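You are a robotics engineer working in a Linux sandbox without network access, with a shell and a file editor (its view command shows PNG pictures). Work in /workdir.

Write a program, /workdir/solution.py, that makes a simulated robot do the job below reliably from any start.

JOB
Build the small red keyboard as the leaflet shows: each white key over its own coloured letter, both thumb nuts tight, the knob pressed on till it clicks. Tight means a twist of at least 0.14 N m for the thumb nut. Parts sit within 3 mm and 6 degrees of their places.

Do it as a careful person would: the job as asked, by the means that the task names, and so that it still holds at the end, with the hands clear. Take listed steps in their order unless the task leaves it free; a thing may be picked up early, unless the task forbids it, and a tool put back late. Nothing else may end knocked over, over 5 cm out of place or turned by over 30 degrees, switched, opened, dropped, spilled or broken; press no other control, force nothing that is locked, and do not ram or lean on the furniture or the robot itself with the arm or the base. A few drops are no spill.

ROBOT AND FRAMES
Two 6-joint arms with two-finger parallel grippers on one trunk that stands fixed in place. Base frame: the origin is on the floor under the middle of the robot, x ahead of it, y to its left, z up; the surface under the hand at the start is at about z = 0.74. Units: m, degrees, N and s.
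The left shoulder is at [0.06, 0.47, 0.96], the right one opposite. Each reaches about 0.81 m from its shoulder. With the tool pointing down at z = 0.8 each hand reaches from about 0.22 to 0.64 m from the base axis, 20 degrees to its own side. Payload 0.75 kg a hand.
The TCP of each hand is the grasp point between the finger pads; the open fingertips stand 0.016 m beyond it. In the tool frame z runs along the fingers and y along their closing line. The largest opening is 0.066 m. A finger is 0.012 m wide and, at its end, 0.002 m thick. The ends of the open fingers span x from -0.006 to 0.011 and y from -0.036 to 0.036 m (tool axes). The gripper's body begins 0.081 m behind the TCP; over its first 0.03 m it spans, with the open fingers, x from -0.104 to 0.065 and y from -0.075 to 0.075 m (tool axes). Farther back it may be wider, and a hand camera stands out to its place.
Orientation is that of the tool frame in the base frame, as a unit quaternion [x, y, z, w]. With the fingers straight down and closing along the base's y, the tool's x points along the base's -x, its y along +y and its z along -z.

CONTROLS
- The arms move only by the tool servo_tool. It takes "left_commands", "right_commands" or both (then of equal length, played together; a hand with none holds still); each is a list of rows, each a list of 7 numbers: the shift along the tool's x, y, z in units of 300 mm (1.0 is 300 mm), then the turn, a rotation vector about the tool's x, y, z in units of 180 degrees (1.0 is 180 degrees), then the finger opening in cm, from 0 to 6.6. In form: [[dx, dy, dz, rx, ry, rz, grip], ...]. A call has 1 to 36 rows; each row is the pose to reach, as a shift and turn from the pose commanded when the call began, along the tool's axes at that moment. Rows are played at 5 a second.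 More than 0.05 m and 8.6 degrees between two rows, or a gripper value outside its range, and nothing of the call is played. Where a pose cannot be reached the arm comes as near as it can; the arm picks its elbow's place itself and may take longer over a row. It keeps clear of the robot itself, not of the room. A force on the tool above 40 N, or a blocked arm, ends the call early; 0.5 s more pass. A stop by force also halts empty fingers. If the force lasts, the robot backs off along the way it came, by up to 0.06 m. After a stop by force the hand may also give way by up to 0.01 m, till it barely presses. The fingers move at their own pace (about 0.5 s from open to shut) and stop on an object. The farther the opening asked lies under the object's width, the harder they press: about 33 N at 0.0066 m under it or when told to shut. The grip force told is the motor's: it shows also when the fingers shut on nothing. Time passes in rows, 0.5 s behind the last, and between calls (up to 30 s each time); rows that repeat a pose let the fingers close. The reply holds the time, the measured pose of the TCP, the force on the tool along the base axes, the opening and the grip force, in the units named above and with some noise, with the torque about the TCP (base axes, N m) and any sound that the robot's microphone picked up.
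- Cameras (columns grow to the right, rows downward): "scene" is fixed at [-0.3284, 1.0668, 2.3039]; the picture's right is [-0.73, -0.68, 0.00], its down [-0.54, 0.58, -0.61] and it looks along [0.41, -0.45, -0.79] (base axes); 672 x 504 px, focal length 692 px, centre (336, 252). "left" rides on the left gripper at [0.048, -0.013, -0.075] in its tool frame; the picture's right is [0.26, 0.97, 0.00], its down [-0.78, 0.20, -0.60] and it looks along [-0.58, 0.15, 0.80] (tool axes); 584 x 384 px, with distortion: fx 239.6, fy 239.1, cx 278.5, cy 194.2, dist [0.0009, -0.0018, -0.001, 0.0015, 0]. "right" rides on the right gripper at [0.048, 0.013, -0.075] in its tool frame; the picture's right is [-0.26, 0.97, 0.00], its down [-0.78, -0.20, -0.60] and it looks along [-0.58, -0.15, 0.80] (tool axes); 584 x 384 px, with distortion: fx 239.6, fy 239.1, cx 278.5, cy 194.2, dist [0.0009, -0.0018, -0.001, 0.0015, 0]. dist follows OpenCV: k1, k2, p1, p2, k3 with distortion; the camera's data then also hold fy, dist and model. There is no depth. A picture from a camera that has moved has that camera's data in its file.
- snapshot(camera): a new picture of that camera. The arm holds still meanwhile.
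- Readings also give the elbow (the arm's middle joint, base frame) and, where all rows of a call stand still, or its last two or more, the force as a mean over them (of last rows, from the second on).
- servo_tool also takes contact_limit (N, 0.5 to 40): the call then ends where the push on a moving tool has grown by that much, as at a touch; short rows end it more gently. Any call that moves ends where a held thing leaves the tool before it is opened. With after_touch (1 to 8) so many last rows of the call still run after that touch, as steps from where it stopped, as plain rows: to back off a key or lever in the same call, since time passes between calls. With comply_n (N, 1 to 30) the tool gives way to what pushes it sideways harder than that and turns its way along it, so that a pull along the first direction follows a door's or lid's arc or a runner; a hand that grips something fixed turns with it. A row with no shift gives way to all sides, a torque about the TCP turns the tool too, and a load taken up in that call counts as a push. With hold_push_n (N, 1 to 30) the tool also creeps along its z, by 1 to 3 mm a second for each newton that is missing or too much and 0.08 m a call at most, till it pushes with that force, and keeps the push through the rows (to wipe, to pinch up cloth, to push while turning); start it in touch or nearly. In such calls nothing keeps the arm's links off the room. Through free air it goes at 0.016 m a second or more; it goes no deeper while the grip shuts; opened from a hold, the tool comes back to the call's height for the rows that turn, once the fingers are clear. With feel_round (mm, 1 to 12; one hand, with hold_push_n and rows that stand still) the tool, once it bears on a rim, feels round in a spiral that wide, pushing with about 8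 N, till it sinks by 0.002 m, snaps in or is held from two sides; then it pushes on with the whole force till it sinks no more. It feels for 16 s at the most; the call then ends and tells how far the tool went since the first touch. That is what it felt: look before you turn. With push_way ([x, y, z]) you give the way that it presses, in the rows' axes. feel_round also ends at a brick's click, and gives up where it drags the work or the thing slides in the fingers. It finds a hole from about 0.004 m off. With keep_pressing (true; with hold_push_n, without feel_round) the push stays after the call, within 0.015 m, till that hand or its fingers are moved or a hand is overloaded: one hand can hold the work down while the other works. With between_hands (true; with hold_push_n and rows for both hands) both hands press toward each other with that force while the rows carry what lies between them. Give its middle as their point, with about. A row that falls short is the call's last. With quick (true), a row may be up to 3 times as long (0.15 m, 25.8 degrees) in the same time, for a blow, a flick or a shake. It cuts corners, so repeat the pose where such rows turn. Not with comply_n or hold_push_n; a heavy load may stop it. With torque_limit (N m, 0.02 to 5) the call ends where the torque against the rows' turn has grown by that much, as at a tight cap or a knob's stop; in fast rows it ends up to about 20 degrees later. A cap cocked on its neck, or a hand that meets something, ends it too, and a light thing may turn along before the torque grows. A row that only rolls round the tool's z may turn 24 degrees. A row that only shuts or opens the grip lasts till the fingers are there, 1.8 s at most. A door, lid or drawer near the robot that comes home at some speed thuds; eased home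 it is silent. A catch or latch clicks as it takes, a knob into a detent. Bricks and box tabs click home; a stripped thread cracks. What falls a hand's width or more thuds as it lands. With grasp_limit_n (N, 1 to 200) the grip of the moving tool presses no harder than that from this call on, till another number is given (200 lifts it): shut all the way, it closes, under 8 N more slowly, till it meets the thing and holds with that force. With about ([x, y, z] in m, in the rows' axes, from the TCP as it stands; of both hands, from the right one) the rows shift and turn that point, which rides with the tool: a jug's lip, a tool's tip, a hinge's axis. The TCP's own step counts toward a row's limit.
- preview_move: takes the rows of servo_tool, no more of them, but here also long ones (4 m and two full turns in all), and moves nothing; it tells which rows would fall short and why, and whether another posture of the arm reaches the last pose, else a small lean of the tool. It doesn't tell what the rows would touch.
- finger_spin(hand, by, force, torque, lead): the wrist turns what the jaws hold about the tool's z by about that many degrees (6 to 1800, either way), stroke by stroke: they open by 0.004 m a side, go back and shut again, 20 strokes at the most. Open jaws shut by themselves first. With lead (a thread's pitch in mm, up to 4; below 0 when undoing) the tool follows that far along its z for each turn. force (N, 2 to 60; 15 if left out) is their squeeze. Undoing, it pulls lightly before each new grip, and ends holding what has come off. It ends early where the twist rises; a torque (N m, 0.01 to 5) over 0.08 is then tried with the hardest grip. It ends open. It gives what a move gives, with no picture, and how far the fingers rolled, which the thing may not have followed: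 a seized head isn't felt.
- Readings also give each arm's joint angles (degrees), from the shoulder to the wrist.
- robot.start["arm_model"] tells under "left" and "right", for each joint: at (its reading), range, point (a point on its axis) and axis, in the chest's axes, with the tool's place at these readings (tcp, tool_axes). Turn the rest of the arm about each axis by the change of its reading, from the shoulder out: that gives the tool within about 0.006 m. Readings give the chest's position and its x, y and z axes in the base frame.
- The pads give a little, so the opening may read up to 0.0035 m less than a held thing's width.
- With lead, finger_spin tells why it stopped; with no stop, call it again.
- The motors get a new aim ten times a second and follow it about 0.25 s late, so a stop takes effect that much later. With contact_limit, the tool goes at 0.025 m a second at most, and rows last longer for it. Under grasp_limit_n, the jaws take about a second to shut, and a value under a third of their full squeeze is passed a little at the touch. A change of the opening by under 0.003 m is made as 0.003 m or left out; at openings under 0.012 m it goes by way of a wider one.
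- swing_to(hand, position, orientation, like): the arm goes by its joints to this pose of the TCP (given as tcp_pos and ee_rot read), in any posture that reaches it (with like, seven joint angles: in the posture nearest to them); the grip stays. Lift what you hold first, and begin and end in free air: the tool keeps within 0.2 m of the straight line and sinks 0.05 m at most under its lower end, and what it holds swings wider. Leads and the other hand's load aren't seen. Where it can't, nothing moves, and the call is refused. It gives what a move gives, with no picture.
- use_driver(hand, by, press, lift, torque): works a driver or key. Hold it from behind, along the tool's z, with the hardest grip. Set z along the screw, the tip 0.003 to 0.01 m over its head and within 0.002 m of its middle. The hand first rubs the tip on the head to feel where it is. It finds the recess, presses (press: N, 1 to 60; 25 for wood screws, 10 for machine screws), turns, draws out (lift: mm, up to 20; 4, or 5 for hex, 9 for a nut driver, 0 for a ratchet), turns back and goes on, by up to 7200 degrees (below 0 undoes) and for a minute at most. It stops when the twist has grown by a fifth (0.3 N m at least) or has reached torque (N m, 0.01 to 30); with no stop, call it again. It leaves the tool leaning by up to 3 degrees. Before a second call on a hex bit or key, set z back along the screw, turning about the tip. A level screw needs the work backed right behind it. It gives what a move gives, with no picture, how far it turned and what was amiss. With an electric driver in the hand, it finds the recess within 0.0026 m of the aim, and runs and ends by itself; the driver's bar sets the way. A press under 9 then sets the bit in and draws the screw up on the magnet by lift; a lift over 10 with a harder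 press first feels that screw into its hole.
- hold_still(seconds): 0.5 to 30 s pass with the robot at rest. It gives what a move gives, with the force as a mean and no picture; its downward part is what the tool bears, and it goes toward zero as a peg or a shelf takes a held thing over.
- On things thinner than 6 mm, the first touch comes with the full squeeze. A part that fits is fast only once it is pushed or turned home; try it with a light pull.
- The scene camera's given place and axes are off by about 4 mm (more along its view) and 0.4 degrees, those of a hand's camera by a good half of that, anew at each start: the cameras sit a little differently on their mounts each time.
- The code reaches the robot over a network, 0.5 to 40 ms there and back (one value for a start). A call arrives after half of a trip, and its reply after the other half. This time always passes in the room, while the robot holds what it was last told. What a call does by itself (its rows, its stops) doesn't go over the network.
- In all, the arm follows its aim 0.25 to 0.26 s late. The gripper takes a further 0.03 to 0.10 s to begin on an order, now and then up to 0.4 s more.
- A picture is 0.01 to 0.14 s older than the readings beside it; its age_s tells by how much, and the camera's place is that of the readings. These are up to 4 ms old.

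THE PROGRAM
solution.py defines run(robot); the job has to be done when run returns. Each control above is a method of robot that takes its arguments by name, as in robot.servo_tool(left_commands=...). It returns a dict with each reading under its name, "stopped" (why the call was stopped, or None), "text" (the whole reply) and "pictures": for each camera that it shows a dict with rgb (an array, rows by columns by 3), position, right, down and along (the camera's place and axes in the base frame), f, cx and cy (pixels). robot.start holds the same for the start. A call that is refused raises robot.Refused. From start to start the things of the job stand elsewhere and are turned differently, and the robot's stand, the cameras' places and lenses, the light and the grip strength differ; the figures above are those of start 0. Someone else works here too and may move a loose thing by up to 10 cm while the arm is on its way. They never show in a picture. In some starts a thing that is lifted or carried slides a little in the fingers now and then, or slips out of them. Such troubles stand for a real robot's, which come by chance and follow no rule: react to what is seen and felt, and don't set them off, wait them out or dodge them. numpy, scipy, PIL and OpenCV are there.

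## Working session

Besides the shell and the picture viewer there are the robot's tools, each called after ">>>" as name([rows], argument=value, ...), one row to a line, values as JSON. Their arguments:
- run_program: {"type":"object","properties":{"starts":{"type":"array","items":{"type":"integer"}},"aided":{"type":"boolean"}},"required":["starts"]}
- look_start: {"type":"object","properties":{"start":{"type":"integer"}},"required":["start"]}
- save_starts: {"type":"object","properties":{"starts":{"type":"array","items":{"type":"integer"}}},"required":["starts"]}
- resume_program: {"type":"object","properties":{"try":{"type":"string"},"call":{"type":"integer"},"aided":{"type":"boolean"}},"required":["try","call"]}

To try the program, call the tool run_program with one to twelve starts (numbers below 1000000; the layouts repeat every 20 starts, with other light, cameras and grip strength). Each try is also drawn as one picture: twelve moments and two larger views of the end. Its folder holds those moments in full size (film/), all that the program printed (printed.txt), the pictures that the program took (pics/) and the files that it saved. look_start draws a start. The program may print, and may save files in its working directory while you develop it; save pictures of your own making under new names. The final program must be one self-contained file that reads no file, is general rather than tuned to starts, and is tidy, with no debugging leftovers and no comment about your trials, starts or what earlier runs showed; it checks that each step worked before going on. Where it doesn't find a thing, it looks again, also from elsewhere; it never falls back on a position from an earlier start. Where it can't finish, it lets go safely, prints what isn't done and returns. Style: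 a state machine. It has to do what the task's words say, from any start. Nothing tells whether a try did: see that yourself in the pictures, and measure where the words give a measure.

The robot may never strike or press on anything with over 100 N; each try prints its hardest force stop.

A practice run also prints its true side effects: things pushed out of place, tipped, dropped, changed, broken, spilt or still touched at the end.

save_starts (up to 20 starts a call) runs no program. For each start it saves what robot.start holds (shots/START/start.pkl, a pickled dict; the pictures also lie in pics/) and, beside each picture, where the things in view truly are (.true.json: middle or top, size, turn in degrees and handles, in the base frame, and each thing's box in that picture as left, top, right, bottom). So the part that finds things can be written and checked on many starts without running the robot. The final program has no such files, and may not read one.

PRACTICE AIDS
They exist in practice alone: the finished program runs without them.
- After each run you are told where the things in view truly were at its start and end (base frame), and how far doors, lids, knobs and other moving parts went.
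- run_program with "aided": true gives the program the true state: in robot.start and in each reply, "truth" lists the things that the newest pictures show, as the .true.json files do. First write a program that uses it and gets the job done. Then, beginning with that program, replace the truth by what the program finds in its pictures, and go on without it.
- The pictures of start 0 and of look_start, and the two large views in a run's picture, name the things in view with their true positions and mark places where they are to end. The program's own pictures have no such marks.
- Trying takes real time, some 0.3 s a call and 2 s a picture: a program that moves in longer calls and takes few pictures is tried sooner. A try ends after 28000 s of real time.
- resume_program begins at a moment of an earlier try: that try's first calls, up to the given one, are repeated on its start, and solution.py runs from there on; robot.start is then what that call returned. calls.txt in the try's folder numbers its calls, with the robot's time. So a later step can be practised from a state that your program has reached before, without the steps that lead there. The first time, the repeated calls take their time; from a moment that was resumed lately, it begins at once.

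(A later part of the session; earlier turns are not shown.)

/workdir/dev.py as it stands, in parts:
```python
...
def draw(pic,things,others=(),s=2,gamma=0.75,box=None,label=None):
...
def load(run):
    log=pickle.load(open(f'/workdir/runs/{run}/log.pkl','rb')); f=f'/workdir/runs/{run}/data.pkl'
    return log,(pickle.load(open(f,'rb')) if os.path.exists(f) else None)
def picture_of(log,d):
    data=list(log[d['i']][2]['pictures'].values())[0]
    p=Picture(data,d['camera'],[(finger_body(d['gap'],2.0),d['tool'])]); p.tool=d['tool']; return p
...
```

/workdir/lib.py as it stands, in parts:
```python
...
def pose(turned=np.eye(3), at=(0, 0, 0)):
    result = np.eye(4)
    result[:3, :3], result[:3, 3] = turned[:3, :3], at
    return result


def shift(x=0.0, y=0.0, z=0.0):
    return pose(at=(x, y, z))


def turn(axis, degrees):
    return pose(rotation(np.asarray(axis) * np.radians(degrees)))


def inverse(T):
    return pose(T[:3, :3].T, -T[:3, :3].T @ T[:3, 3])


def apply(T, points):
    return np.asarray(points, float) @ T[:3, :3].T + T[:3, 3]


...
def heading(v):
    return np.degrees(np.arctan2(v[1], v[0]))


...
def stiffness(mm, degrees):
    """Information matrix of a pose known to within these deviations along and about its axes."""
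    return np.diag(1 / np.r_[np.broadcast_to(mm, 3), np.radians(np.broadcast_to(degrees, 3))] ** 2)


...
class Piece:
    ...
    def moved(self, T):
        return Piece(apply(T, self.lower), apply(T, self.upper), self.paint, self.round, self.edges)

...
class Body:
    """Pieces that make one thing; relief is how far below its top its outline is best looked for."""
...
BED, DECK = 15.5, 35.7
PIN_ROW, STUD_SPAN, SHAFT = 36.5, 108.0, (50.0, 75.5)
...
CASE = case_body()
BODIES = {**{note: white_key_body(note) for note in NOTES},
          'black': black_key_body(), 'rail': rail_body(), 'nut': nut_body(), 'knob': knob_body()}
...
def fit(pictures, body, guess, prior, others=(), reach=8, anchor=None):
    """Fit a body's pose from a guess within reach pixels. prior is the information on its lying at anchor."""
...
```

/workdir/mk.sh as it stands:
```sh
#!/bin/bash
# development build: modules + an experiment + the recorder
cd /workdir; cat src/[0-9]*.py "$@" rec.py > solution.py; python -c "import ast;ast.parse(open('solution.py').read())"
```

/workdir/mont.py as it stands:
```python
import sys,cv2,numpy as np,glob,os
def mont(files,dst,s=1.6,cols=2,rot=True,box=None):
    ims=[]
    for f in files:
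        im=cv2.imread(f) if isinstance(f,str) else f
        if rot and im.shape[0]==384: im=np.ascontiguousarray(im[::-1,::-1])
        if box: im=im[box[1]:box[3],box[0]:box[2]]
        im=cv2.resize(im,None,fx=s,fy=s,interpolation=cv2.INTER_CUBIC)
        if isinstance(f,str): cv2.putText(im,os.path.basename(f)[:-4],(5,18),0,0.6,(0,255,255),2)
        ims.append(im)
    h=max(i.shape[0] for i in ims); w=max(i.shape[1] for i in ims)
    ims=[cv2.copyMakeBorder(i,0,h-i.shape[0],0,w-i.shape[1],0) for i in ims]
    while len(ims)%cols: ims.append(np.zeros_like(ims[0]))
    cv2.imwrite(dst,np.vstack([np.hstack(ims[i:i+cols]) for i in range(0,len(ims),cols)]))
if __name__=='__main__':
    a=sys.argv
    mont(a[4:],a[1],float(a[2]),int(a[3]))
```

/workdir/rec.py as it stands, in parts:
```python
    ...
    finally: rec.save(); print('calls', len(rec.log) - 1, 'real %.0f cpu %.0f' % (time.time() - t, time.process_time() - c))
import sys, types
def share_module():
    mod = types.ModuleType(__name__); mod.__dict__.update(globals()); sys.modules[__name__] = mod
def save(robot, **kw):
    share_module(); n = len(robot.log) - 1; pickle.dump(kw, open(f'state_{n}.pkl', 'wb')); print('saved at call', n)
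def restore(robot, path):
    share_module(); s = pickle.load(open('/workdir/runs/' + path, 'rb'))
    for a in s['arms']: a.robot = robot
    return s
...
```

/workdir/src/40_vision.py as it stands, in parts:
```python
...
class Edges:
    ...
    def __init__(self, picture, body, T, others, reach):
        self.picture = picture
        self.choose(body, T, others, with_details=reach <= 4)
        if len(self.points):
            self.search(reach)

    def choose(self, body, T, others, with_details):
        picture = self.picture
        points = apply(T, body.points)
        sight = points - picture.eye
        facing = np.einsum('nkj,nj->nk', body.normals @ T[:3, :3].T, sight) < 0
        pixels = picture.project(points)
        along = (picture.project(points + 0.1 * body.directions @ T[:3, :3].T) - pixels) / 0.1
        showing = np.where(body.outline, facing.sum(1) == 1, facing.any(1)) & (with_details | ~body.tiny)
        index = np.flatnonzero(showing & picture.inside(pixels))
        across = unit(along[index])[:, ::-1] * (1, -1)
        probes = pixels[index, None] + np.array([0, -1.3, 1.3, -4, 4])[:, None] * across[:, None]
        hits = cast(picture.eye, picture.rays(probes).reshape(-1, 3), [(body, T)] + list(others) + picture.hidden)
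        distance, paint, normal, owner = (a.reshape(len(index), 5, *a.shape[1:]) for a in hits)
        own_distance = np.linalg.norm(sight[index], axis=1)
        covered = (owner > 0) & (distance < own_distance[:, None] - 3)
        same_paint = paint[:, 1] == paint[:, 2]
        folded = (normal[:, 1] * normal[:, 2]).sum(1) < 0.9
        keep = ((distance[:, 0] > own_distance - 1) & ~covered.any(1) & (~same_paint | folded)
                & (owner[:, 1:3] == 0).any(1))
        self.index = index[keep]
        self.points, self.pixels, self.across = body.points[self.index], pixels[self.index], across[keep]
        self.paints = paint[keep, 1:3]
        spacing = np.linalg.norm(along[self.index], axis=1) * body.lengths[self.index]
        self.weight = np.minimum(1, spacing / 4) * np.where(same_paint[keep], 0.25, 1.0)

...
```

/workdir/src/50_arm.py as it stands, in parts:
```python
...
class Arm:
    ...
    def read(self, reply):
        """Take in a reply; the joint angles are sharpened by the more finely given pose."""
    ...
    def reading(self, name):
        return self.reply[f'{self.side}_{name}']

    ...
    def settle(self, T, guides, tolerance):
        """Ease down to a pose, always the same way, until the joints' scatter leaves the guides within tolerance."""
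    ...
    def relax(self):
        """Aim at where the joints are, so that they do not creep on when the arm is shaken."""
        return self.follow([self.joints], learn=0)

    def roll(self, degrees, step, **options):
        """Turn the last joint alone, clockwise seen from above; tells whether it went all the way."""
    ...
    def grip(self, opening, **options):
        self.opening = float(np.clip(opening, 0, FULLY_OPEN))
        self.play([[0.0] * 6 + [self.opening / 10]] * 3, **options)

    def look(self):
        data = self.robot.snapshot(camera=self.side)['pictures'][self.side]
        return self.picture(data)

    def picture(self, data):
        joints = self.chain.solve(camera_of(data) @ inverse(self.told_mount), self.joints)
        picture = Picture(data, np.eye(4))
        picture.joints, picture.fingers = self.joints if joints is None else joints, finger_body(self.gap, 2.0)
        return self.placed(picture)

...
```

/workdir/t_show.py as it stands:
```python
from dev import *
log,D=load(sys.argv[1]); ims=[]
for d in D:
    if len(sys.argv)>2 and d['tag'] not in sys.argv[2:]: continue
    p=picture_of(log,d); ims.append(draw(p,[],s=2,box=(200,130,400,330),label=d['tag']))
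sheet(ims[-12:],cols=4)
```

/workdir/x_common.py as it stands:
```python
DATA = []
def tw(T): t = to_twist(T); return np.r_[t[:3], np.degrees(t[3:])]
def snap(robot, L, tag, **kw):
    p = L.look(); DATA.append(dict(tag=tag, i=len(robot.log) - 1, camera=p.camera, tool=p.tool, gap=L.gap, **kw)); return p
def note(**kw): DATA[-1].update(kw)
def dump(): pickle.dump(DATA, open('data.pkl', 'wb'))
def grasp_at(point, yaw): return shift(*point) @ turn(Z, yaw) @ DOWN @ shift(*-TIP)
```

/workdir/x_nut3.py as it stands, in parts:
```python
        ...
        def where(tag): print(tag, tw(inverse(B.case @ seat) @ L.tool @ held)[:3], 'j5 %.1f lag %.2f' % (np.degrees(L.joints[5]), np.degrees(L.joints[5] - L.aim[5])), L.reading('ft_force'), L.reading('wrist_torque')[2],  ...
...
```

```bash
cd /workdir; head -32 runs/019_start10/printed.txt; python t_show.py 019_start10; python - <<'E'
import pickle
log=pickle.load(open('/workdir/runs/019_start10/log.pkl','rb'))
for n,k,r in log:
    if r.get('stopped'): print(r['text'][:900]); print()
print([ (t['name'],t['centre'],t['size'],t['yaw']) for n,k,r in log[-12:] for t in r.get('truth') or [] if 'nut' in t['name']])
print([ (t['centre'][2],t['yaw']) for n,k,r in log for t in r.get('truth') or [] if 'nut' in t['name'] and n=='snapshot'])
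E
```

```text
[ 0.4  -0.19  0.01  0.    0.26  0.  ]
      case [-0.44 -0.24  0.44 -0.03 -0.01  0.08] 0.78 416 on [0.08 0.25 6.46] j5 126.2 lag 0.02 [-2.0, 0.5, 7.9] 0.01 23.1  
turned [0.1  0.71 4.4 ] j5 -174.1 lag -0.30 [-0.2, 0.2, 2.2] 0.09 11.2  
back [1.06 0.97 4.45] j5 124.0 lag -0.95 [-1.2, 0.9, -1.1] -0.09 0.0  
      case [-1.1   0.7   1.24 -0.11 -0.04  0.8 ] 0.52 354 nut z 3.3 0.35
set [ 0.29 -1.17  3.49] j5 126.5 lag -0.18 [-2.2, -0.5, 0.4] 0.04 0.1  
turned [-0.25 -4.87  2.78] j5 -173.5 lag -0.19 [-2.8, 0.2, 4.0] 0.1 10.6  
back [-0.38 -4.07  2.95] j5 124.4 lag -0.60 [-2.2, 0.2, 0.1] -0.1 0.0  
      case [-1.07 -2.03  1.22 -0.11 -0.04  0.87] 0.56 331 nut z 2.8 0.34
set [0.28 0.55 3.07] j5 127.5 lag -0.11 [0.6, -0.9, -0.2] 0.01 0.0  
turned [ 0.6  -1.71  2.33] j5 -172.3 lag 0.11 [-3.2, 0.0, 1.5] 0.1 11.5  
back [ 0.49 -1.63  2.34] j5 125.3 lag -0.02 [-0.3, 0.6, -0.2] -0.05 0.1  
      case [-0.69 -0.83  1.05 -0.09 -0.04  0.5 ] 0.54 333 nut z 2.1 0.35
set [ 0.32 -0.24  1.22] j5 127.6 lag -0.15 [-0.3, 0.4, -0.3] 0.04 0.0  
turned [ 0.63 -2.28  0.72] j5 -171.9 lag 0.32 [1.9, -1.6, 0.2] 0.06 12.0  
back [ 0.72 -2.74  0.56] j5 124.7 lag -0.22 [0.3, -0.4, 0.4] -0.09 0.2  
      case [-0.31 -0.69  1.09 -0.08 -0.04  0.43] 0.55 323 nut z 1.7 0.35
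set [ 0.68 -0.72  0.61] j5 127.9 lag -0.20 [1.7, -1.1, -1.0] 0.03 0.1  
turned [ 0.39 -1.84  0.38] j5 -171.2 lag 0.73 [1.7, -0.6, 0.7] 0.18 11.2  
back [ 0.55 -1.86  0.43] j5 124.5 lag -0.37 [0.7, -0.4, -1.2] -0.09 0.0  
      case [-1.11 -0.66  1.16 -0.18 -0.05  0.61] 0.52 331 nut z 0.9 0.35
set [ 0.55 -0.49  0.92] j5 128.8 lag -0.14 [-2.3, 0.7, -1.0] 0.04 0.1  
turned [ 0.95 -2.02  0.25] j5 -171.1 lag -0.00 [-1.3, -0.6, 2.9] 0.11 11.3  
back [ 1.66 -2.13  0.33] j5 124.4 lag -0.52 [0.0, 0.5, 0.0] -0.01 0.1  
      case [-0.52 -0.35  1.   -0.14 -0.05  0.5 ] 0.53 335 nut z 0.5 0.38
set [ 0.   -0.77  0.74] j5 129.0 lag -0.13 [-2.0, -0.5, -0.3] 0.04 0.0  
turned [ 0.41 -4.19  0.23] j5 -171.0 lag -0.08 [-3.9, 0.1, 1.1] 0.04 11.4  
back [ 1.39 -3.61  0.55] j5 124.8 lag -0.26 [3.0, -0.3, -0.2] -0.02 0.1  
      case [-0.92 -1.59  1.23 -0.15 -0.04  0.5 ] 0.52 334 nut z 0.1 0.30
set [0.02 0.98 0.82] j5 129.4 lag -0.02 [2.1, 0.3, -0.8] 0.01 0.0  
turned [0.69 1.19 0.97] j5 48.7 lag 0.00 [0.6, 0.7, -0.2] -0.14 11.4 stopped in row 11 (left hand): the torque grew by the amount asked; the commanded pose is  
back [0.88 1.58 0.97] j5 125.1 lag 0.41 [1.7, -0.3, -0.4] -0.03 0.1  
time_s: 359.7
left_tcp_pos: [0.4378, 0.3946, 0.8075]
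left_ee_rot: [-0.27, 0.962, 0.038, 0.009]
left_ft_force: [0.6, 0.7, -0.2]
left_wrist_torque: [-0.01, 0.05, -0.14]
left_finger_gap: 0.022
left_grip_force: 11.4
left_joint angles: [13.5, 22.9, 0.0, 110.6, -5.8, 47.9, 48.7]
left_elbow: [0.227, 0.4299, 1.213]
right_tcp_pos: [0.3378, -0.4246, 0.9439]
right_ee_rot: [-0.022, 1.0, 0.02, 0.0]
right_ft_force: [0.6, -0.6, -0.4]
right_wrist_torque: [0.04, -0.01, 0.0]
right_finger_gap: 0.0661
right_grip_force: 0.1
right_joint angles: [7.7, -10.0, 0.0, 124.1, 2.5, 65.7, 4.2]
right_elbow: [0.0661, -0.469, 1.266]
left joints allow a turn about the tool's z of: [220.0, -120.0]
chest position: [-0.0001, 0.0001, 0.9601]
chest axes: [[1.0, 0.0, 0.0], [0.0, 1.0, 0.0], [0.0, 0.0, 1.0]]
stopped in row 11 (left hand): the torque grew by the amount asked; the commanded pose is now the measured one

time_s: 423.4
left_tcp_pos: [0.4364, 0.3937, 0.8076]
left_ee_rot: [0.787, -0.615, -0.026, -0.028]
left_ft_force: [-1.1, 0.2, 0.4]
left_wrist_torque: [0.06, -0.16, -0.06]
left_finger_gap: 0.0215
left_grip_force: 22.8
left_joint angles: [13.7, 22.8, 0.0, 110.7, -5.7, 48.0, 121.5]
left_elbow: [0.2259, 0.4301, 1.2131]
right_tcp_pos: [0.3378, -0.4246, 0.9439]
right_ee_rot: [-0.022, 1.0, 0.02, 0.0]
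right_ft_force: [-0.4, -0.1, -0.5]
right_wrist_torque: [-0.03, 0.0, 0.0]
right_finger_gap: 0.0661
right_grip_force: 0.2
right_joint angles: [7.7, -10.0, 0.0, 124.1, 2.5, 65.7, 4.2]
right_elbow: [0.0661, -0.469, 1.266]
left joints allow a turn about the tool's z of: [290.0, -50.0]
chest position: [-0.0001, 0.0001, 0.9601]
chest axes: [[1.0, 0.0, 0.0], [0.0, 1.0, 0.0], [0.0, 0.0, 1.0]]
stopped in row 12 (left hand): the torque grew by the amount asked; the commanded pose is now the measured one

[('thumb nut', [0.435, 0.394, 0.797], [0.022, 0.022, 0.013], 53.0), ('thumb nut', [0.435, 0.394, 0.797], [0.022, 0.022, 0.013], 53.0), ('thumb nut', [0.435, 0.394, 0.797], [0.022, 0.022, 0.013], 53.0), ('thumb nut', [0.435, 0.394, 0.797], [0.022, 0.022, 0.013], 53.0), ('thumb nut', [0.435, 0.394, 0.797], [0.022, 0.022, 0.013], 53.0), ('thumb nut', [0.435, 0.394, 0.797], [0.022, 0.022, 0.013], 53.0), ('thumb nut', [0.435, 0.394, 0.797], [0.022, 0.022, 0.013], 53.0), ('thumb nut', [0.435, 0.394, 0.797], [0.022, 0.022, 0.013], 53.0), ('thumb nut', [0.435, 0.394, 0.797], [0.022, 0.022, 0.013], 53.0), ('thumb nut', [0.435, 0.394, 0.797], [0.022, 0.022, 0.013], 53.0), ('thumb nut', [0.435, 0.394, 0.797], [0.022, 0.022, 0.013], 53.0), ('thumb nut', [0.435, 0.394, 0.797], [0.022, 0.022, 0.013], 53.0)]
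[(0.829, 77.0), (0.801, 144.0), (0.8, -154.0), (0.8, -93.0), (0.799, -32.0), (0.798, 29.0), (0.798, 89.0), (0.797, 149.0), (0.797, 69.0), (0.797, 53.0), (0.797, 53.0)]
```

View /workdir/v/a.png

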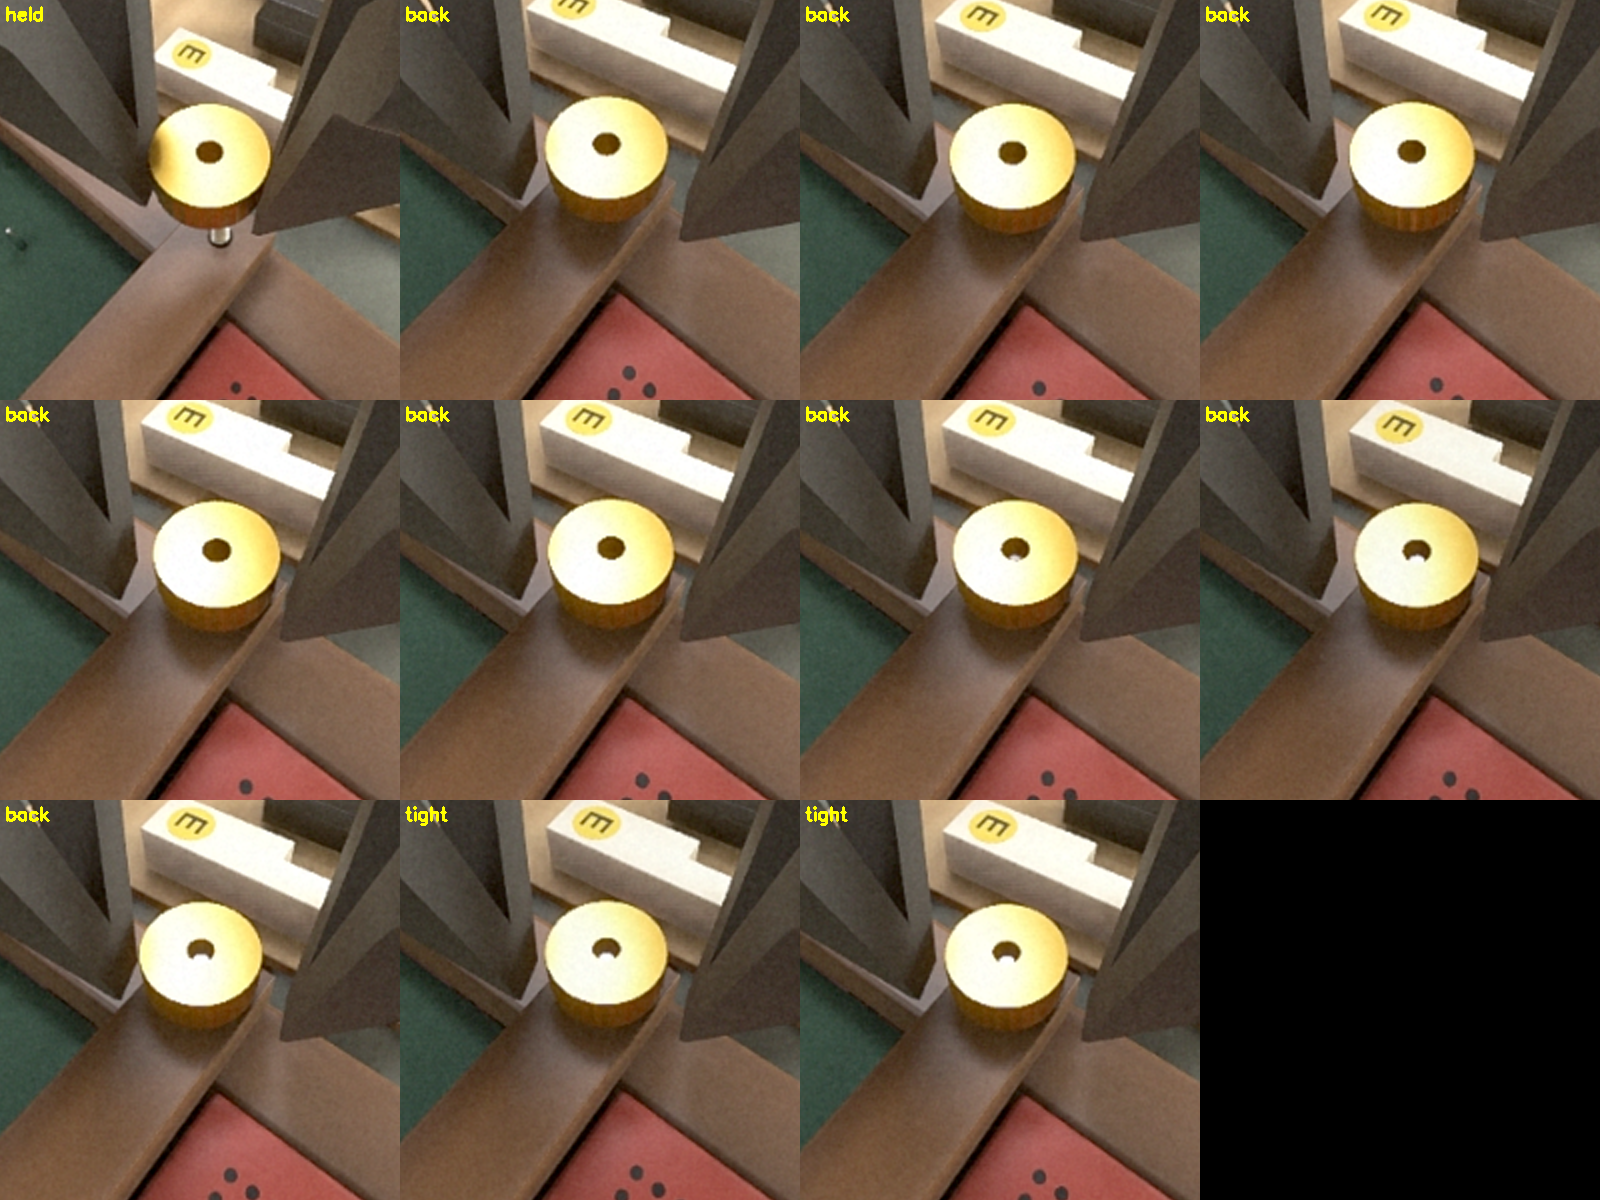

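```bash
cd /workdir; cat > x_nut4.py <<'E'
def main(robot):
    S = restore(robot, '019_start10/state_97.pkl'); B = S['B']; B.robot = robot; L, R = B.arms; L.read(robot.start); held, seat = S['held'], S['seat']
    guides = apply(held, [(0, 0, 0)])
    goal = lambda h, yaw=90 + 115: B.case @ shift(*seat[:2, 3], h) @ turn(Z, yaw) @ inverse(held)
    def yaw(): return [t['yaw'] for t in robot.snapshot(camera='left')['truth'] if 'nut' in t['name']]
    def still():
        r = robot.servo_tool(left_commands=[[0.0] * 6 + [L.opening / 10]] * 8); return r['left_wrist_torque'][2]
    for lim, h in ((0.12, 15), (0.14, 15), (0.17, 15), (0.2, 15), (0.23, 15), (0.26, 15), (0.2, 19), (0.23, 19), (0.2, 12), (0.23, 12)):
        L.settle(goal(DECK + h), guides, .7); L.relax(); L.grip(0, grasp_limit_n=200); j = L.joints[5]
        ok = L.roll(24, 1.5, torque_limit=lim)
        print(lim, h, 'turned %.1f' % np.degrees(j - L.joints[5]), (L.reply['stopped'] or '')[:18], L.reading('wrist_torque')[2], ok and [still(), still()], L.reading('grip_force'), end=' ')
        L.relax(); L.grip(33); print(yaw())
    for lim in (0.2, 0.3):
        L.settle(goal(DECK + 15), guides, .7); L.relax()
        r = robot.finger_spin(hand='left', by=60, force=15, torque=lim, lead=0.8); L.read(r); L.aim = L.joints; print(r['text'].split('chest axes')[1][60:], yaw())
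E
./mk.sh x_common.py x_nut4.py
cat > t_built.py <<'E'
from dev import *
log,D=load('019_start10'); S=pickle.load(open('runs/019_start10/state_97.pkl','rb')); B=S['B']
RAIL = shift(0, PIN_ROW, DECK); BUILT = Body(CASE.pieces + [p.moved(RAIL) for p in BODIES['rail'].pieces[:1]])
p=picture_of(log,D[-3]); f=fit([p],BUILT,B.case,stiffness([3,3,.3],[.05,.05,1.5]),[],8)
cv2.imwrite('v/a.png',draw(p,[(BUILT,f.pose),(BODIES['nut'],f.pose@S['seat'])],s=3))
E
python t_built.py
```

```text
(no output)
```

>>> resume_program(try="019_start10", call=97, aided=true)

```text
start 10: the program ran to its end; ended at 427 s after 99 calls; force stops 0; side effects: kb rail is still touched; picture: runs/020_start10/film.png
truly, at the start (base frame, m): small keyboard case middle [0.413, 0.28, 0.77], turned -90.0 degrees; piano key middle [0.413, 0.621, 0.756], turned -82.0 degrees; piano key middle [0.432, -0.007, 0.756], turned -92.0 degrees; piano key middle [0.436, 0.458, 0.756], turned -82.0 degrees; piano key middle [0.49, -0.164, 0.756], turned -98.0 degrees; piano key middle [0.402, 0.702, 0.756], turned -82.0 degrees; piano key middle [0.481, 0.094, 0.756], turned 88.0 degrees; piano key middle [0.425, 0.539, 0.756], turned -82.0 degrees; wide piano key middle [0.43, -0.056, 0.756], turned -92.0 degrees; piano key middle [0.407, 0.661, 0.762], turned -82.0 degrees; piano key middle [0.419, 0.58, 0.762], turned -82.0 degrees; piano key middle [0.43, 0.499, 0.762], turned -82.0 degrees; piano key middle [0.317, -0.097, 0.762], turned 29.0 degrees; piano key middle [0.429, -0.105, 0.762], turned -92.0 degrees; key rail middle [0.309, 0.564, 0.753], turned -82.0 degrees; thumb nut middle [0.304, 0.054, 0.752], turned -98.0 degrees
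truly, at the end (base frame, m): small keyboard case middle [0.406, 0.282, 0.77], turned -87.0 degrees; piano key middle [0.413, 0.621, 0.756], turned -82.0 degrees; piano key middle [0.432, -0.007, 0.756], turned -92.0 degrees; piano key middle [0.436, 0.458, 0.756], turned -82.0 degrees; piano key middle [0.49, -0.164, 0.756], turned -98.0 degrees; piano key middle [0.402, 0.702, 0.756], turned -82.0 degrees; piano key middle [0.481, 0.094, 0.756], turned 88.0 degrees; piano key middle [0.425, 0.539, 0.756], turned -82.0 degrees; wide piano key middle [0.43, -0.056, 0.756], turned -92.0 degrees; piano key middle [0.407, 0.661, 0.762], turned -82.0 degrees; piano key middle [0.419, 0.58, 0.762], turned -82.0 degrees; piano key middle [0.43, 0.499, 0.762], turned -82.0 degrees; piano key middle [0.317, -0.097, 0.762], turned 29.0 degrees; piano key middle [0.429, -0.105, 0.762], turned -92.0 degrees; key rail middle [0.442, 0.284, 0.783], turned -86.0 degrees; thumb nut middle [0.436, 0.392, 0.8], turned 13.0 degrees
0.12 15 turned 23.5  0.1 [0.14, 0.08] 22.8 [-176.0]
0.14 15 turned 23.6  0.14 [0.13, 0.14] 23.2 [159.0]
0.17 15 turned 23.6  0.06 [0.07, 0.05] 23.0 [135.0]
0.2 15 turned 23.2  0.15 [0.11, 0.13] 22.9 [112.0]
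0.23 15 turned 23.5  0.14 [0.16, 0.17] 23.0 [90.0]
0.26 15 turned 23.7  0.13 [0.14, 0.17] 22.3 [66.0]
0.2 19 turned 23.5  0.11 [0.13, 0.11] 23.4 [42.0]
0.23 19 turned 23.6  0.06 [0.07, 0.02] 23.5 [18.0]
0.2 12 turned 23.3  0.12 [0.1, 0.09] 23.4 [13.0]
Traceback (most recent call last):
  File "solution.py", line 921, in run
    try: main(rec)
         ~~~~^^^^^
  File "solution.py", line 901, in main
    L.settle(goal(DECK + h), guides, .7); L.relax(); L.grip(0, grasp_limit_n=200); j = L.joints[5]
    ~~~~~~~~^^^^^^^^^^^^^^^^^^^^^^^^^^^^
  File "solution.py", line 717, in settle
    raise Trouble('the hand does not come to rest where it should')
<run_path>.Trouble: the hand does not come to rest where it should

calls 99 real 156 cpu 1
```

View /workdir/v/a.png

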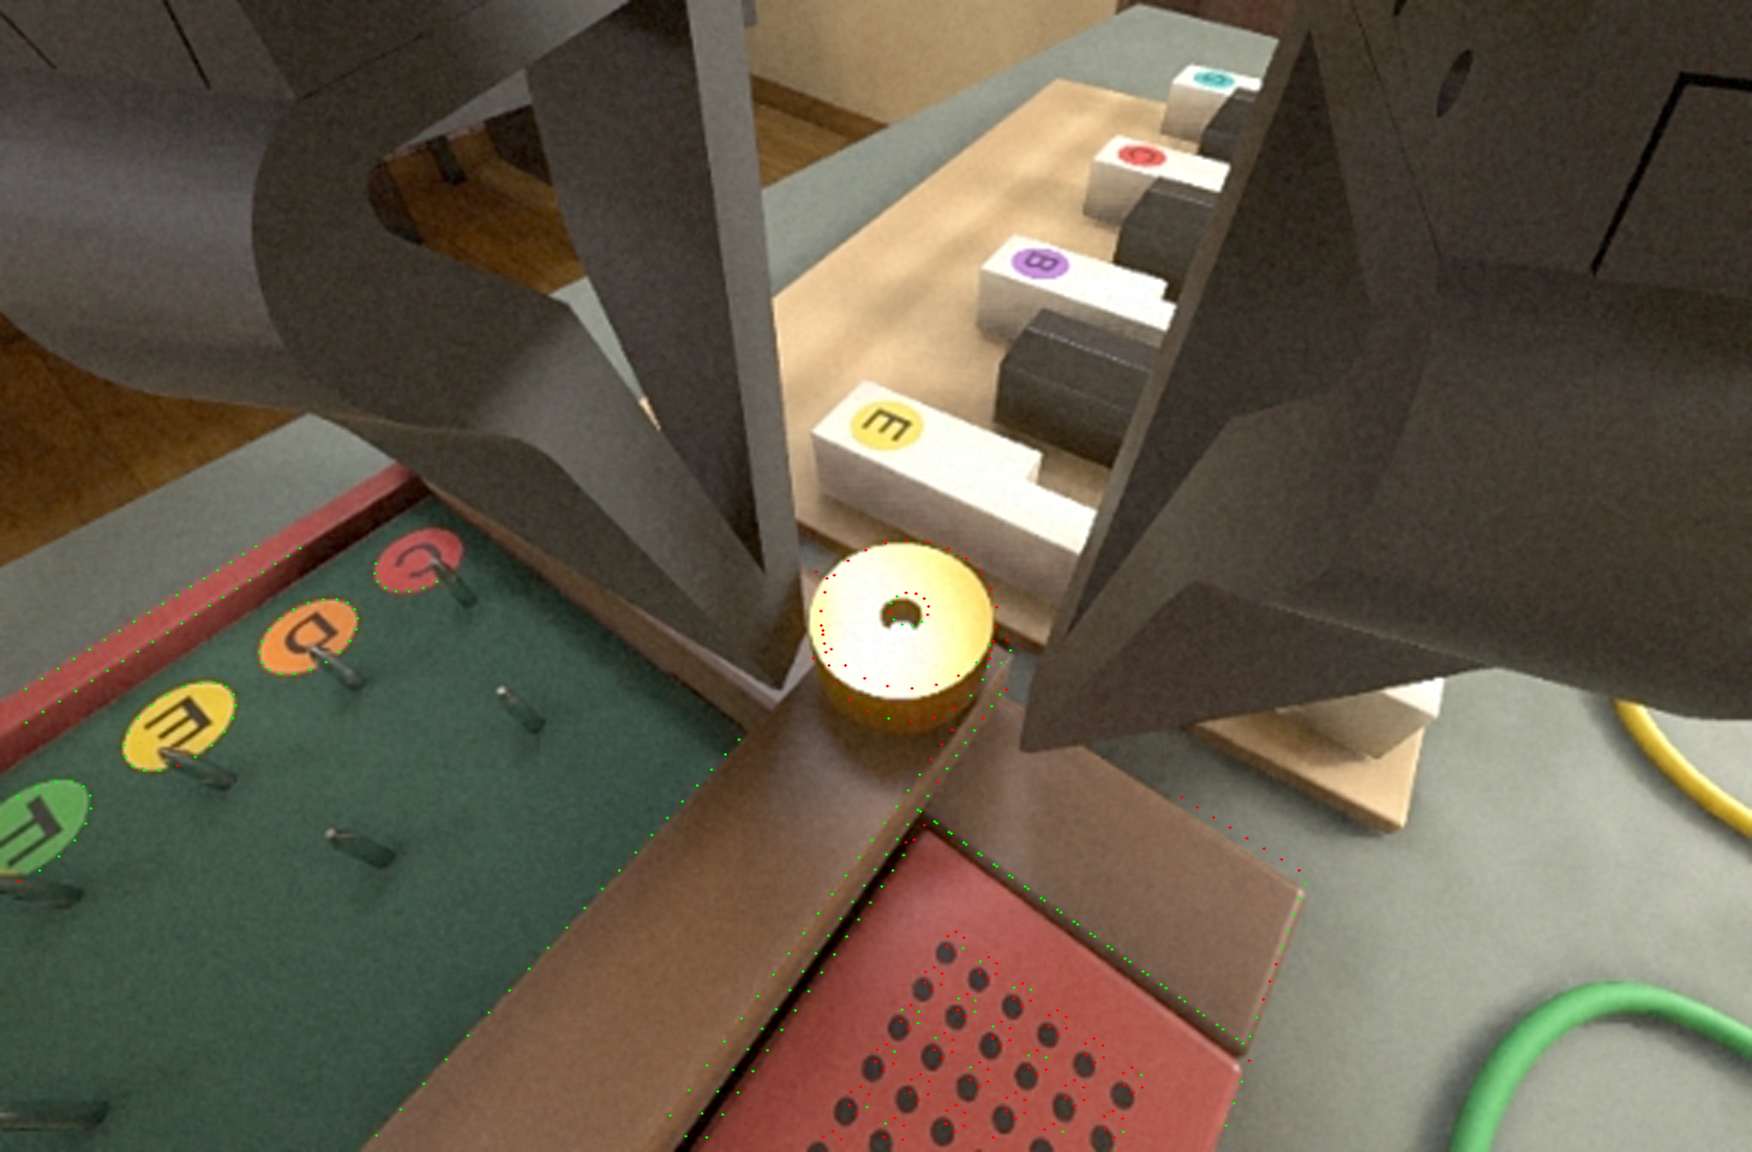

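```bash
cd /workdir; sed -n '158,164p' runs/019_start10/calls.txt | cut -c1-150; wc -l runs/019_start10/calls.txt
python - <<'E'
s=open('rec.py').read()
s=s.replace("n = len(robot.log) - 1; pickle.dump","n = len(robot.log) - 1 + OFFSET[0]; pickle.dump").replace("import sys, types","import sys, types\nOFFSET = [0]").replace("    for a in s['arms']: a.robot = robot","    OFFSET[0] = int(path.split('_')[-1][:-4])\n    for a in s['arms']: a.robot = robot")
open('rec.py','w').write(s)
s=open('x_nut4.py').read()
s=s.replace("state_97","state_160").replace(", (0.2, 12), (0.23, 12))",", (0.14, 15), (0.17, 15))")
s=s.replace("    def yaw()","""    p = L.look(); RAIL = shift(0, PIN_ROW, DECK); BUILT = Body(CASE.pieces + [q.moved(RAIL) for q in BODIES['rail'].pieces[:1]])
    fs = [fit([p], BUILT, B.case @ shift(x, y), stiffness([3, 3, .3], [.05, .05, 1.5]), [(BODIES['nut'], B.case @ seat)], 4) for x in (-2, 0, 2) for y in (-2, 0, 2)]
    f = max(fs, key=lambda f: f.score); print(np.array([f.score for f in fs]), tw(inverse(B.case) @ f.pose)); B.case = shift(*f.pose[:2, 3], 740) @ turn(Z, heading(f.pose[:3, 0]))
    def yaw()""")
open('x_nut4.py','w').write(s)
E
mv runs/019_start10/state_97.pkl runs/019_start10/state_160.pkl; ./mk.sh x_common.py x_nut4.py
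```

```text
158 363.5 s snapshot
159 365.9 s servo_tool
160 366.8 s servo_tool
161 368.1 s servo_tool
162 372.2 s servo_tool
163 375.1 s servo_tool
164 378.4 s servo_tool
189 runs/019_start10/calls.txt
```

>>> resume_program(try="019_start10", call=160, aided=true)

```text
start 10: the program ran to its end; ended at 602 s after 95 calls; force stops 0; side effects: none; picture: runs/021_start10/film.png
truly, at the start (base frame, m): small keyboard case middle [0.413, 0.28, 0.77], turned -90.0 degrees; piano key middle [0.413, 0.621, 0.756], turned -82.0 degrees; piano key middle [0.432, -0.007, 0.756], turned -92.0 degrees; piano key middle [0.436, 0.458, 0.756], turned -82.0 degrees; piano key middle [0.49, -0.164, 0.756], turned -98.0 degrees; piano key middle [0.402, 0.702, 0.756], turned -82.0 degrees; piano key middle [0.481, 0.094, 0.756], turned 88.0 degrees; piano key middle [0.425, 0.539, 0.756], turned -82.0 degrees; wide piano key middle [0.43, -0.056, 0.756], turned -92.0 degrees; piano key middle [0.407, 0.661, 0.762], turned -82.0 degrees; piano key middle [0.419, 0.58, 0.762], turned -82.0 degrees; piano key middle [0.43, 0.499, 0.762], turned -82.0 degrees; piano key middle [0.317, -0.097, 0.762], turned 29.0 degrees; piano key middle [0.429, -0.105, 0.762], turned -92.0 degrees; key rail middle [0.309, 0.564, 0.753], turned -82.0 degrees; thumb nut middle [0.304, 0.054, 0.752], turned -98.0 degrees
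truly, at the end (base frame, m): small keyboard case middle [0.405, 0.284, 0.77], turned -86.0 degrees; piano key middle [0.413, 0.621, 0.756], turned -82.0 degrees; piano key middle [0.432, -0.007, 0.756], turned -92.0 degrees; piano key middle [0.436, 0.458, 0.756], turned -82.0 degrees; piano key middle [0.49, -0.164, 0.756], turned -98.0 degrees; piano key middle [0.402, 0.702, 0.756], turned -82.0 degrees; piano key middle [0.481, 0.094, 0.756], turned 88.0 degrees; piano key middle [0.425, 0.539, 0.756], turned -82.0 degrees; wide piano key middle [0.43, -0.056, 0.756], turned -92.0 degrees; piano key middle [0.407, 0.661, 0.762], turned -82.0 degrees; piano key middle [0.419, 0.58, 0.762], turned -82.0 degrees; piano key middle [0.43, 0.499, 0.762], turned -82.0 degrees; piano key middle [0.317, -0.097, 0.762], turned 29.0 degrees; piano key middle [0.429, -0.105, 0.762], turned -92.0 degrees; key rail middle [0.442, 0.287, 0.783], turned -86.0 degrees; thumb nut middle [0.435, 0.395, 0.797], turned 50.0 degrees
[0.47 0.53 0.26 0.47 0.54 0.56 0.48 0.73 0.35] [ 1.08 -1.16  0.64 -0.14 -0.   -0.72]
0.12 15 turned 2.0 stopped in row 3 ( -0.15 False 22.5 [67.0]
0.14 15 turned 2.3 stopped in row 3 ( -0.09 False 23.1 [65.0]
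0.17 15 turned 23.2  0.23 [0.09, 0.1] 22.8 [62.0]
0.2 15 turned 3.1 stopped in row 4 ( -0.16 False 23.4 [60.0]
0.23 15 turned 5.6 stopped in row 6 ( -0.14 False 23.3 [59.0]
0.26 15 turned 23.0  0.2 [0.26, 0.19] 22.7 [57.0]
0.2 19 turned 5.2 stopped in row 6 ( 0.0 False 23.0 [56.0]
0.23 19 turned 23.2  0.12 [0.15, 0.14] 23.4 [54.0]
0.14 15 turned 7.1 stopped in row 6 ( -0.01 False 23.0 [54.0]
0.17 15 turned 7.3 stopped in row 7 ( -0.16 False 22.8 [54.0]
, 1.0]]
fingers rolled: 12.0
strokes: 3
stopped: the arm has no room for the strokes [54.0]
s rolled: 60.0
strokes: 1 [50.0]
calls 95 real 172 cpu 1
```

```bash
cd /workdir; python - <<'E'
s=open('src/40_vision.py').read()
s=s.replace("self.choose(body, T, others, with_details=reach <= 4)","self.choose(body, T, others, reach)")
s=s.replace("def choose(self, body, T, others, with_details):","def choose(self, body, T, others, reach):")
s=s.replace("""        showing = np.where(body.outline, facing.sum(1) == 1, facing.any(1)) & (with_details | ~body.tiny)
""","""        distinct = ~body.tiny | (reach <= np.maximum(3, 3 * picture.focal[0] / np.linalg.norm(sight, axis=1)))
        showing = np.where(body.outline, facing.sum(1) == 1, facing.any(1)) & distinct
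""")
open('src/40_vision.py','w').write(s)
E
cat > t_built.py <<'E'
from dev import *
log,D=load('019_start10'); S=pickle.load(open('runs/019_start10/state_160.pkl','rb')); B=S['B']
RAIL = shift(0, PIN_ROW, DECK); BUILT = Body(CASE.pieces + [p.moved(RAIL) for p in BODIES['rail'].pieces[:1]])
C0=pickle.load(open('runs/015_start10/state_63.pkl','rb'))['B'].case; C=C0
for d in D:
    p=picture_of(log,d); t=time.time()
    fs=[fit([p],BUILT,C,stiffness([3,3,.3],[.05,.05,1.5]),[(BODIES['nut'],C@S['seat'])],r) for r in (2,4,8,14)]
    f=max(fs,key=lambda f:f.score); C=shift(*f.pose[:2,3],740)@turn(Z,heading(f.pose[:3,0])); print(np.array([f.score for f in fs]),tw(inverse(C0)@f.pose),'%.2f'%(time.time()-t))
cv2.imwrite('v/a.png',draw(p,[(BUILT,f.pose),(BODIES['nut'],f.pose@S['seat'])],s=4,box=(100,150,460,384)))
E
python t_built.py; cat x_keys.py | head -60
```

```text
[0.8  0.79 0.78 0.79] [-0.45 -0.23  0.46 -0.03 -0.01  0.08] 0.24
[0.76 0.77 0.76 0.77] [-0.49 -0.27  0.42 -0.05 -0.01  0.2 ] 0.21
[0.26 0.25 0.74 0.76] [-1.58 -2.26  0.5  -0.05  0.    1.06] 0.19
[0.44 0.74 0.76 0.76] [-2.22 -3.09  0.31 -0.03 -0.    1.57] 0.20
[0.43 0.75 0.75 0.72] [-2.5  -3.76  0.41 -0.01  0.    2.01] 0.20
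[0.22 0.54 0.54 0.73] [-3.54 -4.84  0.07 -0.17 -0.03  2.63] 0.20
[0.55 0.74 0.74 0.75] [-4.04 -5.07  0.01 -0.13 -0.03  3.13] 0.20
[0.24 0.42 0.73 0.73] [-4.86 -6.89  0.05 -0.16 -0.04  3.68] 0.20
[0.74 0.74 0.74 0.74] [-5.09 -6.99  0.   -0.18 -0.04  3.73] 0.20
[0.75 0.75 0.75 0.75] [-4.93 -6.67 -0.05 -0.17 -0.04  3.89] 0.21
[0.74 0.74 0.74 0.74] [-4.98 -7.32 -0.15 -0.16 -0.04  3.76] 0.21
def main(robot):
    L, R = Arm(robot, 'left'), Arm(robot, 'right')
    R.move(shift(330, -330, 960) @ DOWN)
    case = quick_cal(robot, L); placed = []
    tr = {tuple(t['centre']): t for name, kw, r in robot.log for t in r.get('truth') or []}.values()
    c = [t for t in tr if 'case' in t['name']][0]; C = shift(c['centre'][0] * 1000, c['centre'][1] * 1000, 740) @ turn(Z, c['yaw'])
    G = shift(*(case[:3, 3] - C[:3, 3])); G = case @ inverse(C)
    left = sorted([t for t in tr if t['centre'][1] > c['centre'][1] + .1 and 'piano' in t['name']], key=lambda t: t['centre'][1])
    kinds = ['E', 'black', 'B', 'black', 'C', 'black', 'G']
    things = [[k, G @ shift(t['centre'][0] * 1000, t['centre'][1] * 1000, 746) @ turn(Z, t['yaw'])] for k, t in zip(kinds, left)]
    t = [t for t in tr if 'rail' in t['name']][0]; things.append(['rail', G @ shift(t['centre'][0] * 1000, t['centre'][1] * 1000, 746) @ turn(Z, (t['yaw'] + 180) % 180 - 180)])
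    blacks = [-73.1, -44.4, 49.6]
    try:
      for th in [things[i] for i in (4, 0, 6, 2, 1, 3, 5, 7)]:
        kind, T = th; body = BODIES[kind]; things = [x for x in things if x is not th]
        others = [(BODIES[k], U) for k, U in things]
        if kind == 'black': g, width, seat, holes, touch, rel = grasp_at((0, -10, 22.5), 90), 11.7, shift(blacks.pop(0), 5, BED), [(0, 31.5, 0), (0, -26.5, 0)], 19, 1
        elif kind == 'rail': g, width, seat, holes, touch, rel = grasp_at((-23, 0, 5), 180), 22, shift(0, PIN_ROW, DECK), [(-108, 0, 0), (108, 0, 0)], 23.5, 1
        else: g, width, seat, holes, touch, rel = grasp_at((0, -30, 13), 90), 22.2, shift(WHITE_PLACES[kind], -20, BED), [(sum(TAILS[kind]) / 2, 56.5, 0), (0, -35.5, 0)], 19, 9
        L.opening = 66
        L.move(shift(z=max(0, 860 - L.tool[2, 3])) @ L.tool, L.viewpoint(apply(T, body.centre), heading(T[:3, 1]) - 90 * (kind == 'rail'), 0, 170))
        p = snap(robot, L, 'see', kind=kind); f = fit([p], body, T, stiffness([4, 4, .7], [.5, .5, 2]), others, 8); T = f.pose; note(T=T, score=f.score)
        L.opening = width + 16
        L.move(shift(z=35) @ T @ g); p2 = snap(robot, L, 'over', kind=kind); f = fit([p, p2], body, T, stiffness([4, 4, 1], [.5, .5, 2]), others, 4); T = f.pose; note(T=T, score=f.score)
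        L.move(shift(z=12) @ T @ g, pace=8); L.ease(T @ g, [TIP]); e = tw(inverse(T @ g) @ L.tool); L.grip(0); gap = L.gap
        held = inverse(L.tool) @ T
        L.move(shift(z=45) @ L.tool, pace=15); p = snap(robot, L, 'held', kind=kind)
        f = fit([p], body, p.tool @ inverse(g), stiffness(1.5, 1), others, 6); held = inverse(p.tool) @ f.pose; note(T=f.pose, score=f.score)
        print(kind, 'grasp err', e[:3], 'gap %.1f' % gap, 'held', tw(g @ held), '%.2f %d' % (f.score, f.extent))
        scene = lambda: [(BODIES[k], case @ U) for k, U in placed]
        goal = lambda h: case @ shift(z=h) @ seat @ inverse(held)
        L.move(shift(z=860 - L.tool[2, 3]) @ L.tool, goal(touch + 50), goal(touch + 22), pace=22)
        p = snap(robot, L, 'hover', kind=kind)
        f = fit([p], body, p.tool @ held, stiffness(1.5, 1), scene() + [(CASE, case)], 4); h2 = inverse(p.tool) @ f.pose
        fc = fit([p], CASE, case, stiffness([1.5, 1.5, .3], [.05, .05, .4]), scene() + [(body, f.pose)], 4); note(T=f.pose, score=f.score, case=fc.pose, placed=list(placed))
        print('  held change', tw(inverse(held) @ h2), '%.2f' % f.score, 'case change', tw(inverse(case) @ fc.pose), '%.2f %d' % (fc.score, fc.extent)); held, case = h2, fc.pose
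        guides = apply(held, holes); offs = []
        for h in (15, 9, 4): L.ease(goal(touch + h), guides); offs.append(L.off(goal(0), guides))
        for k in range(5):
            if offs[-1] < .5: break
            L.ease(goal(touch + 3.5), guides); offs.append(L.off(goal(0), guides))
        L.ease(goal(touch - 7), guides, learn=0); e1 = tw(inverse(case @ seat) @ L.tool @ held)
        L.ease(goal(rel), guides, learn=0); e2 = tw(inverse(case @ seat) @ L.tool @ held)
        p = snap(robot, L, 'down', kind=kind); f = fit([p], body, p.tool @ held, stiffness(1.5, 2), scene() + [(CASE, case)], 6); note(T=f.pose, score=f.score, case=case, placed=list(placed))
        print('  offs', np.array(offs), e1[:3], e2[:3], 'seen', tw(inverse(case @ seat) @ f.pose), '%.2f' % f.score)
        L.grip(width + 6); L.move(shift(z=25) @ L.tool, pace=12); L.opening = 66
        L.move(L.viewpoint(apply(case @ seat, body.centre), 0, 0, 170)); p = snap(robot, L, 'done', kind=kind)
        f = fit([p], body, case @ seat, stiffness(3, 2), scene() + [(CASE, case)], 6); note(T=f.pose, score=f.score, case=case, placed=list(placed))
        print('  seated', tw(inverse(case @ seat) @ f.pose), '%.2f' % f.score); placed.append((kind, seat))
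    finally: dump()
```

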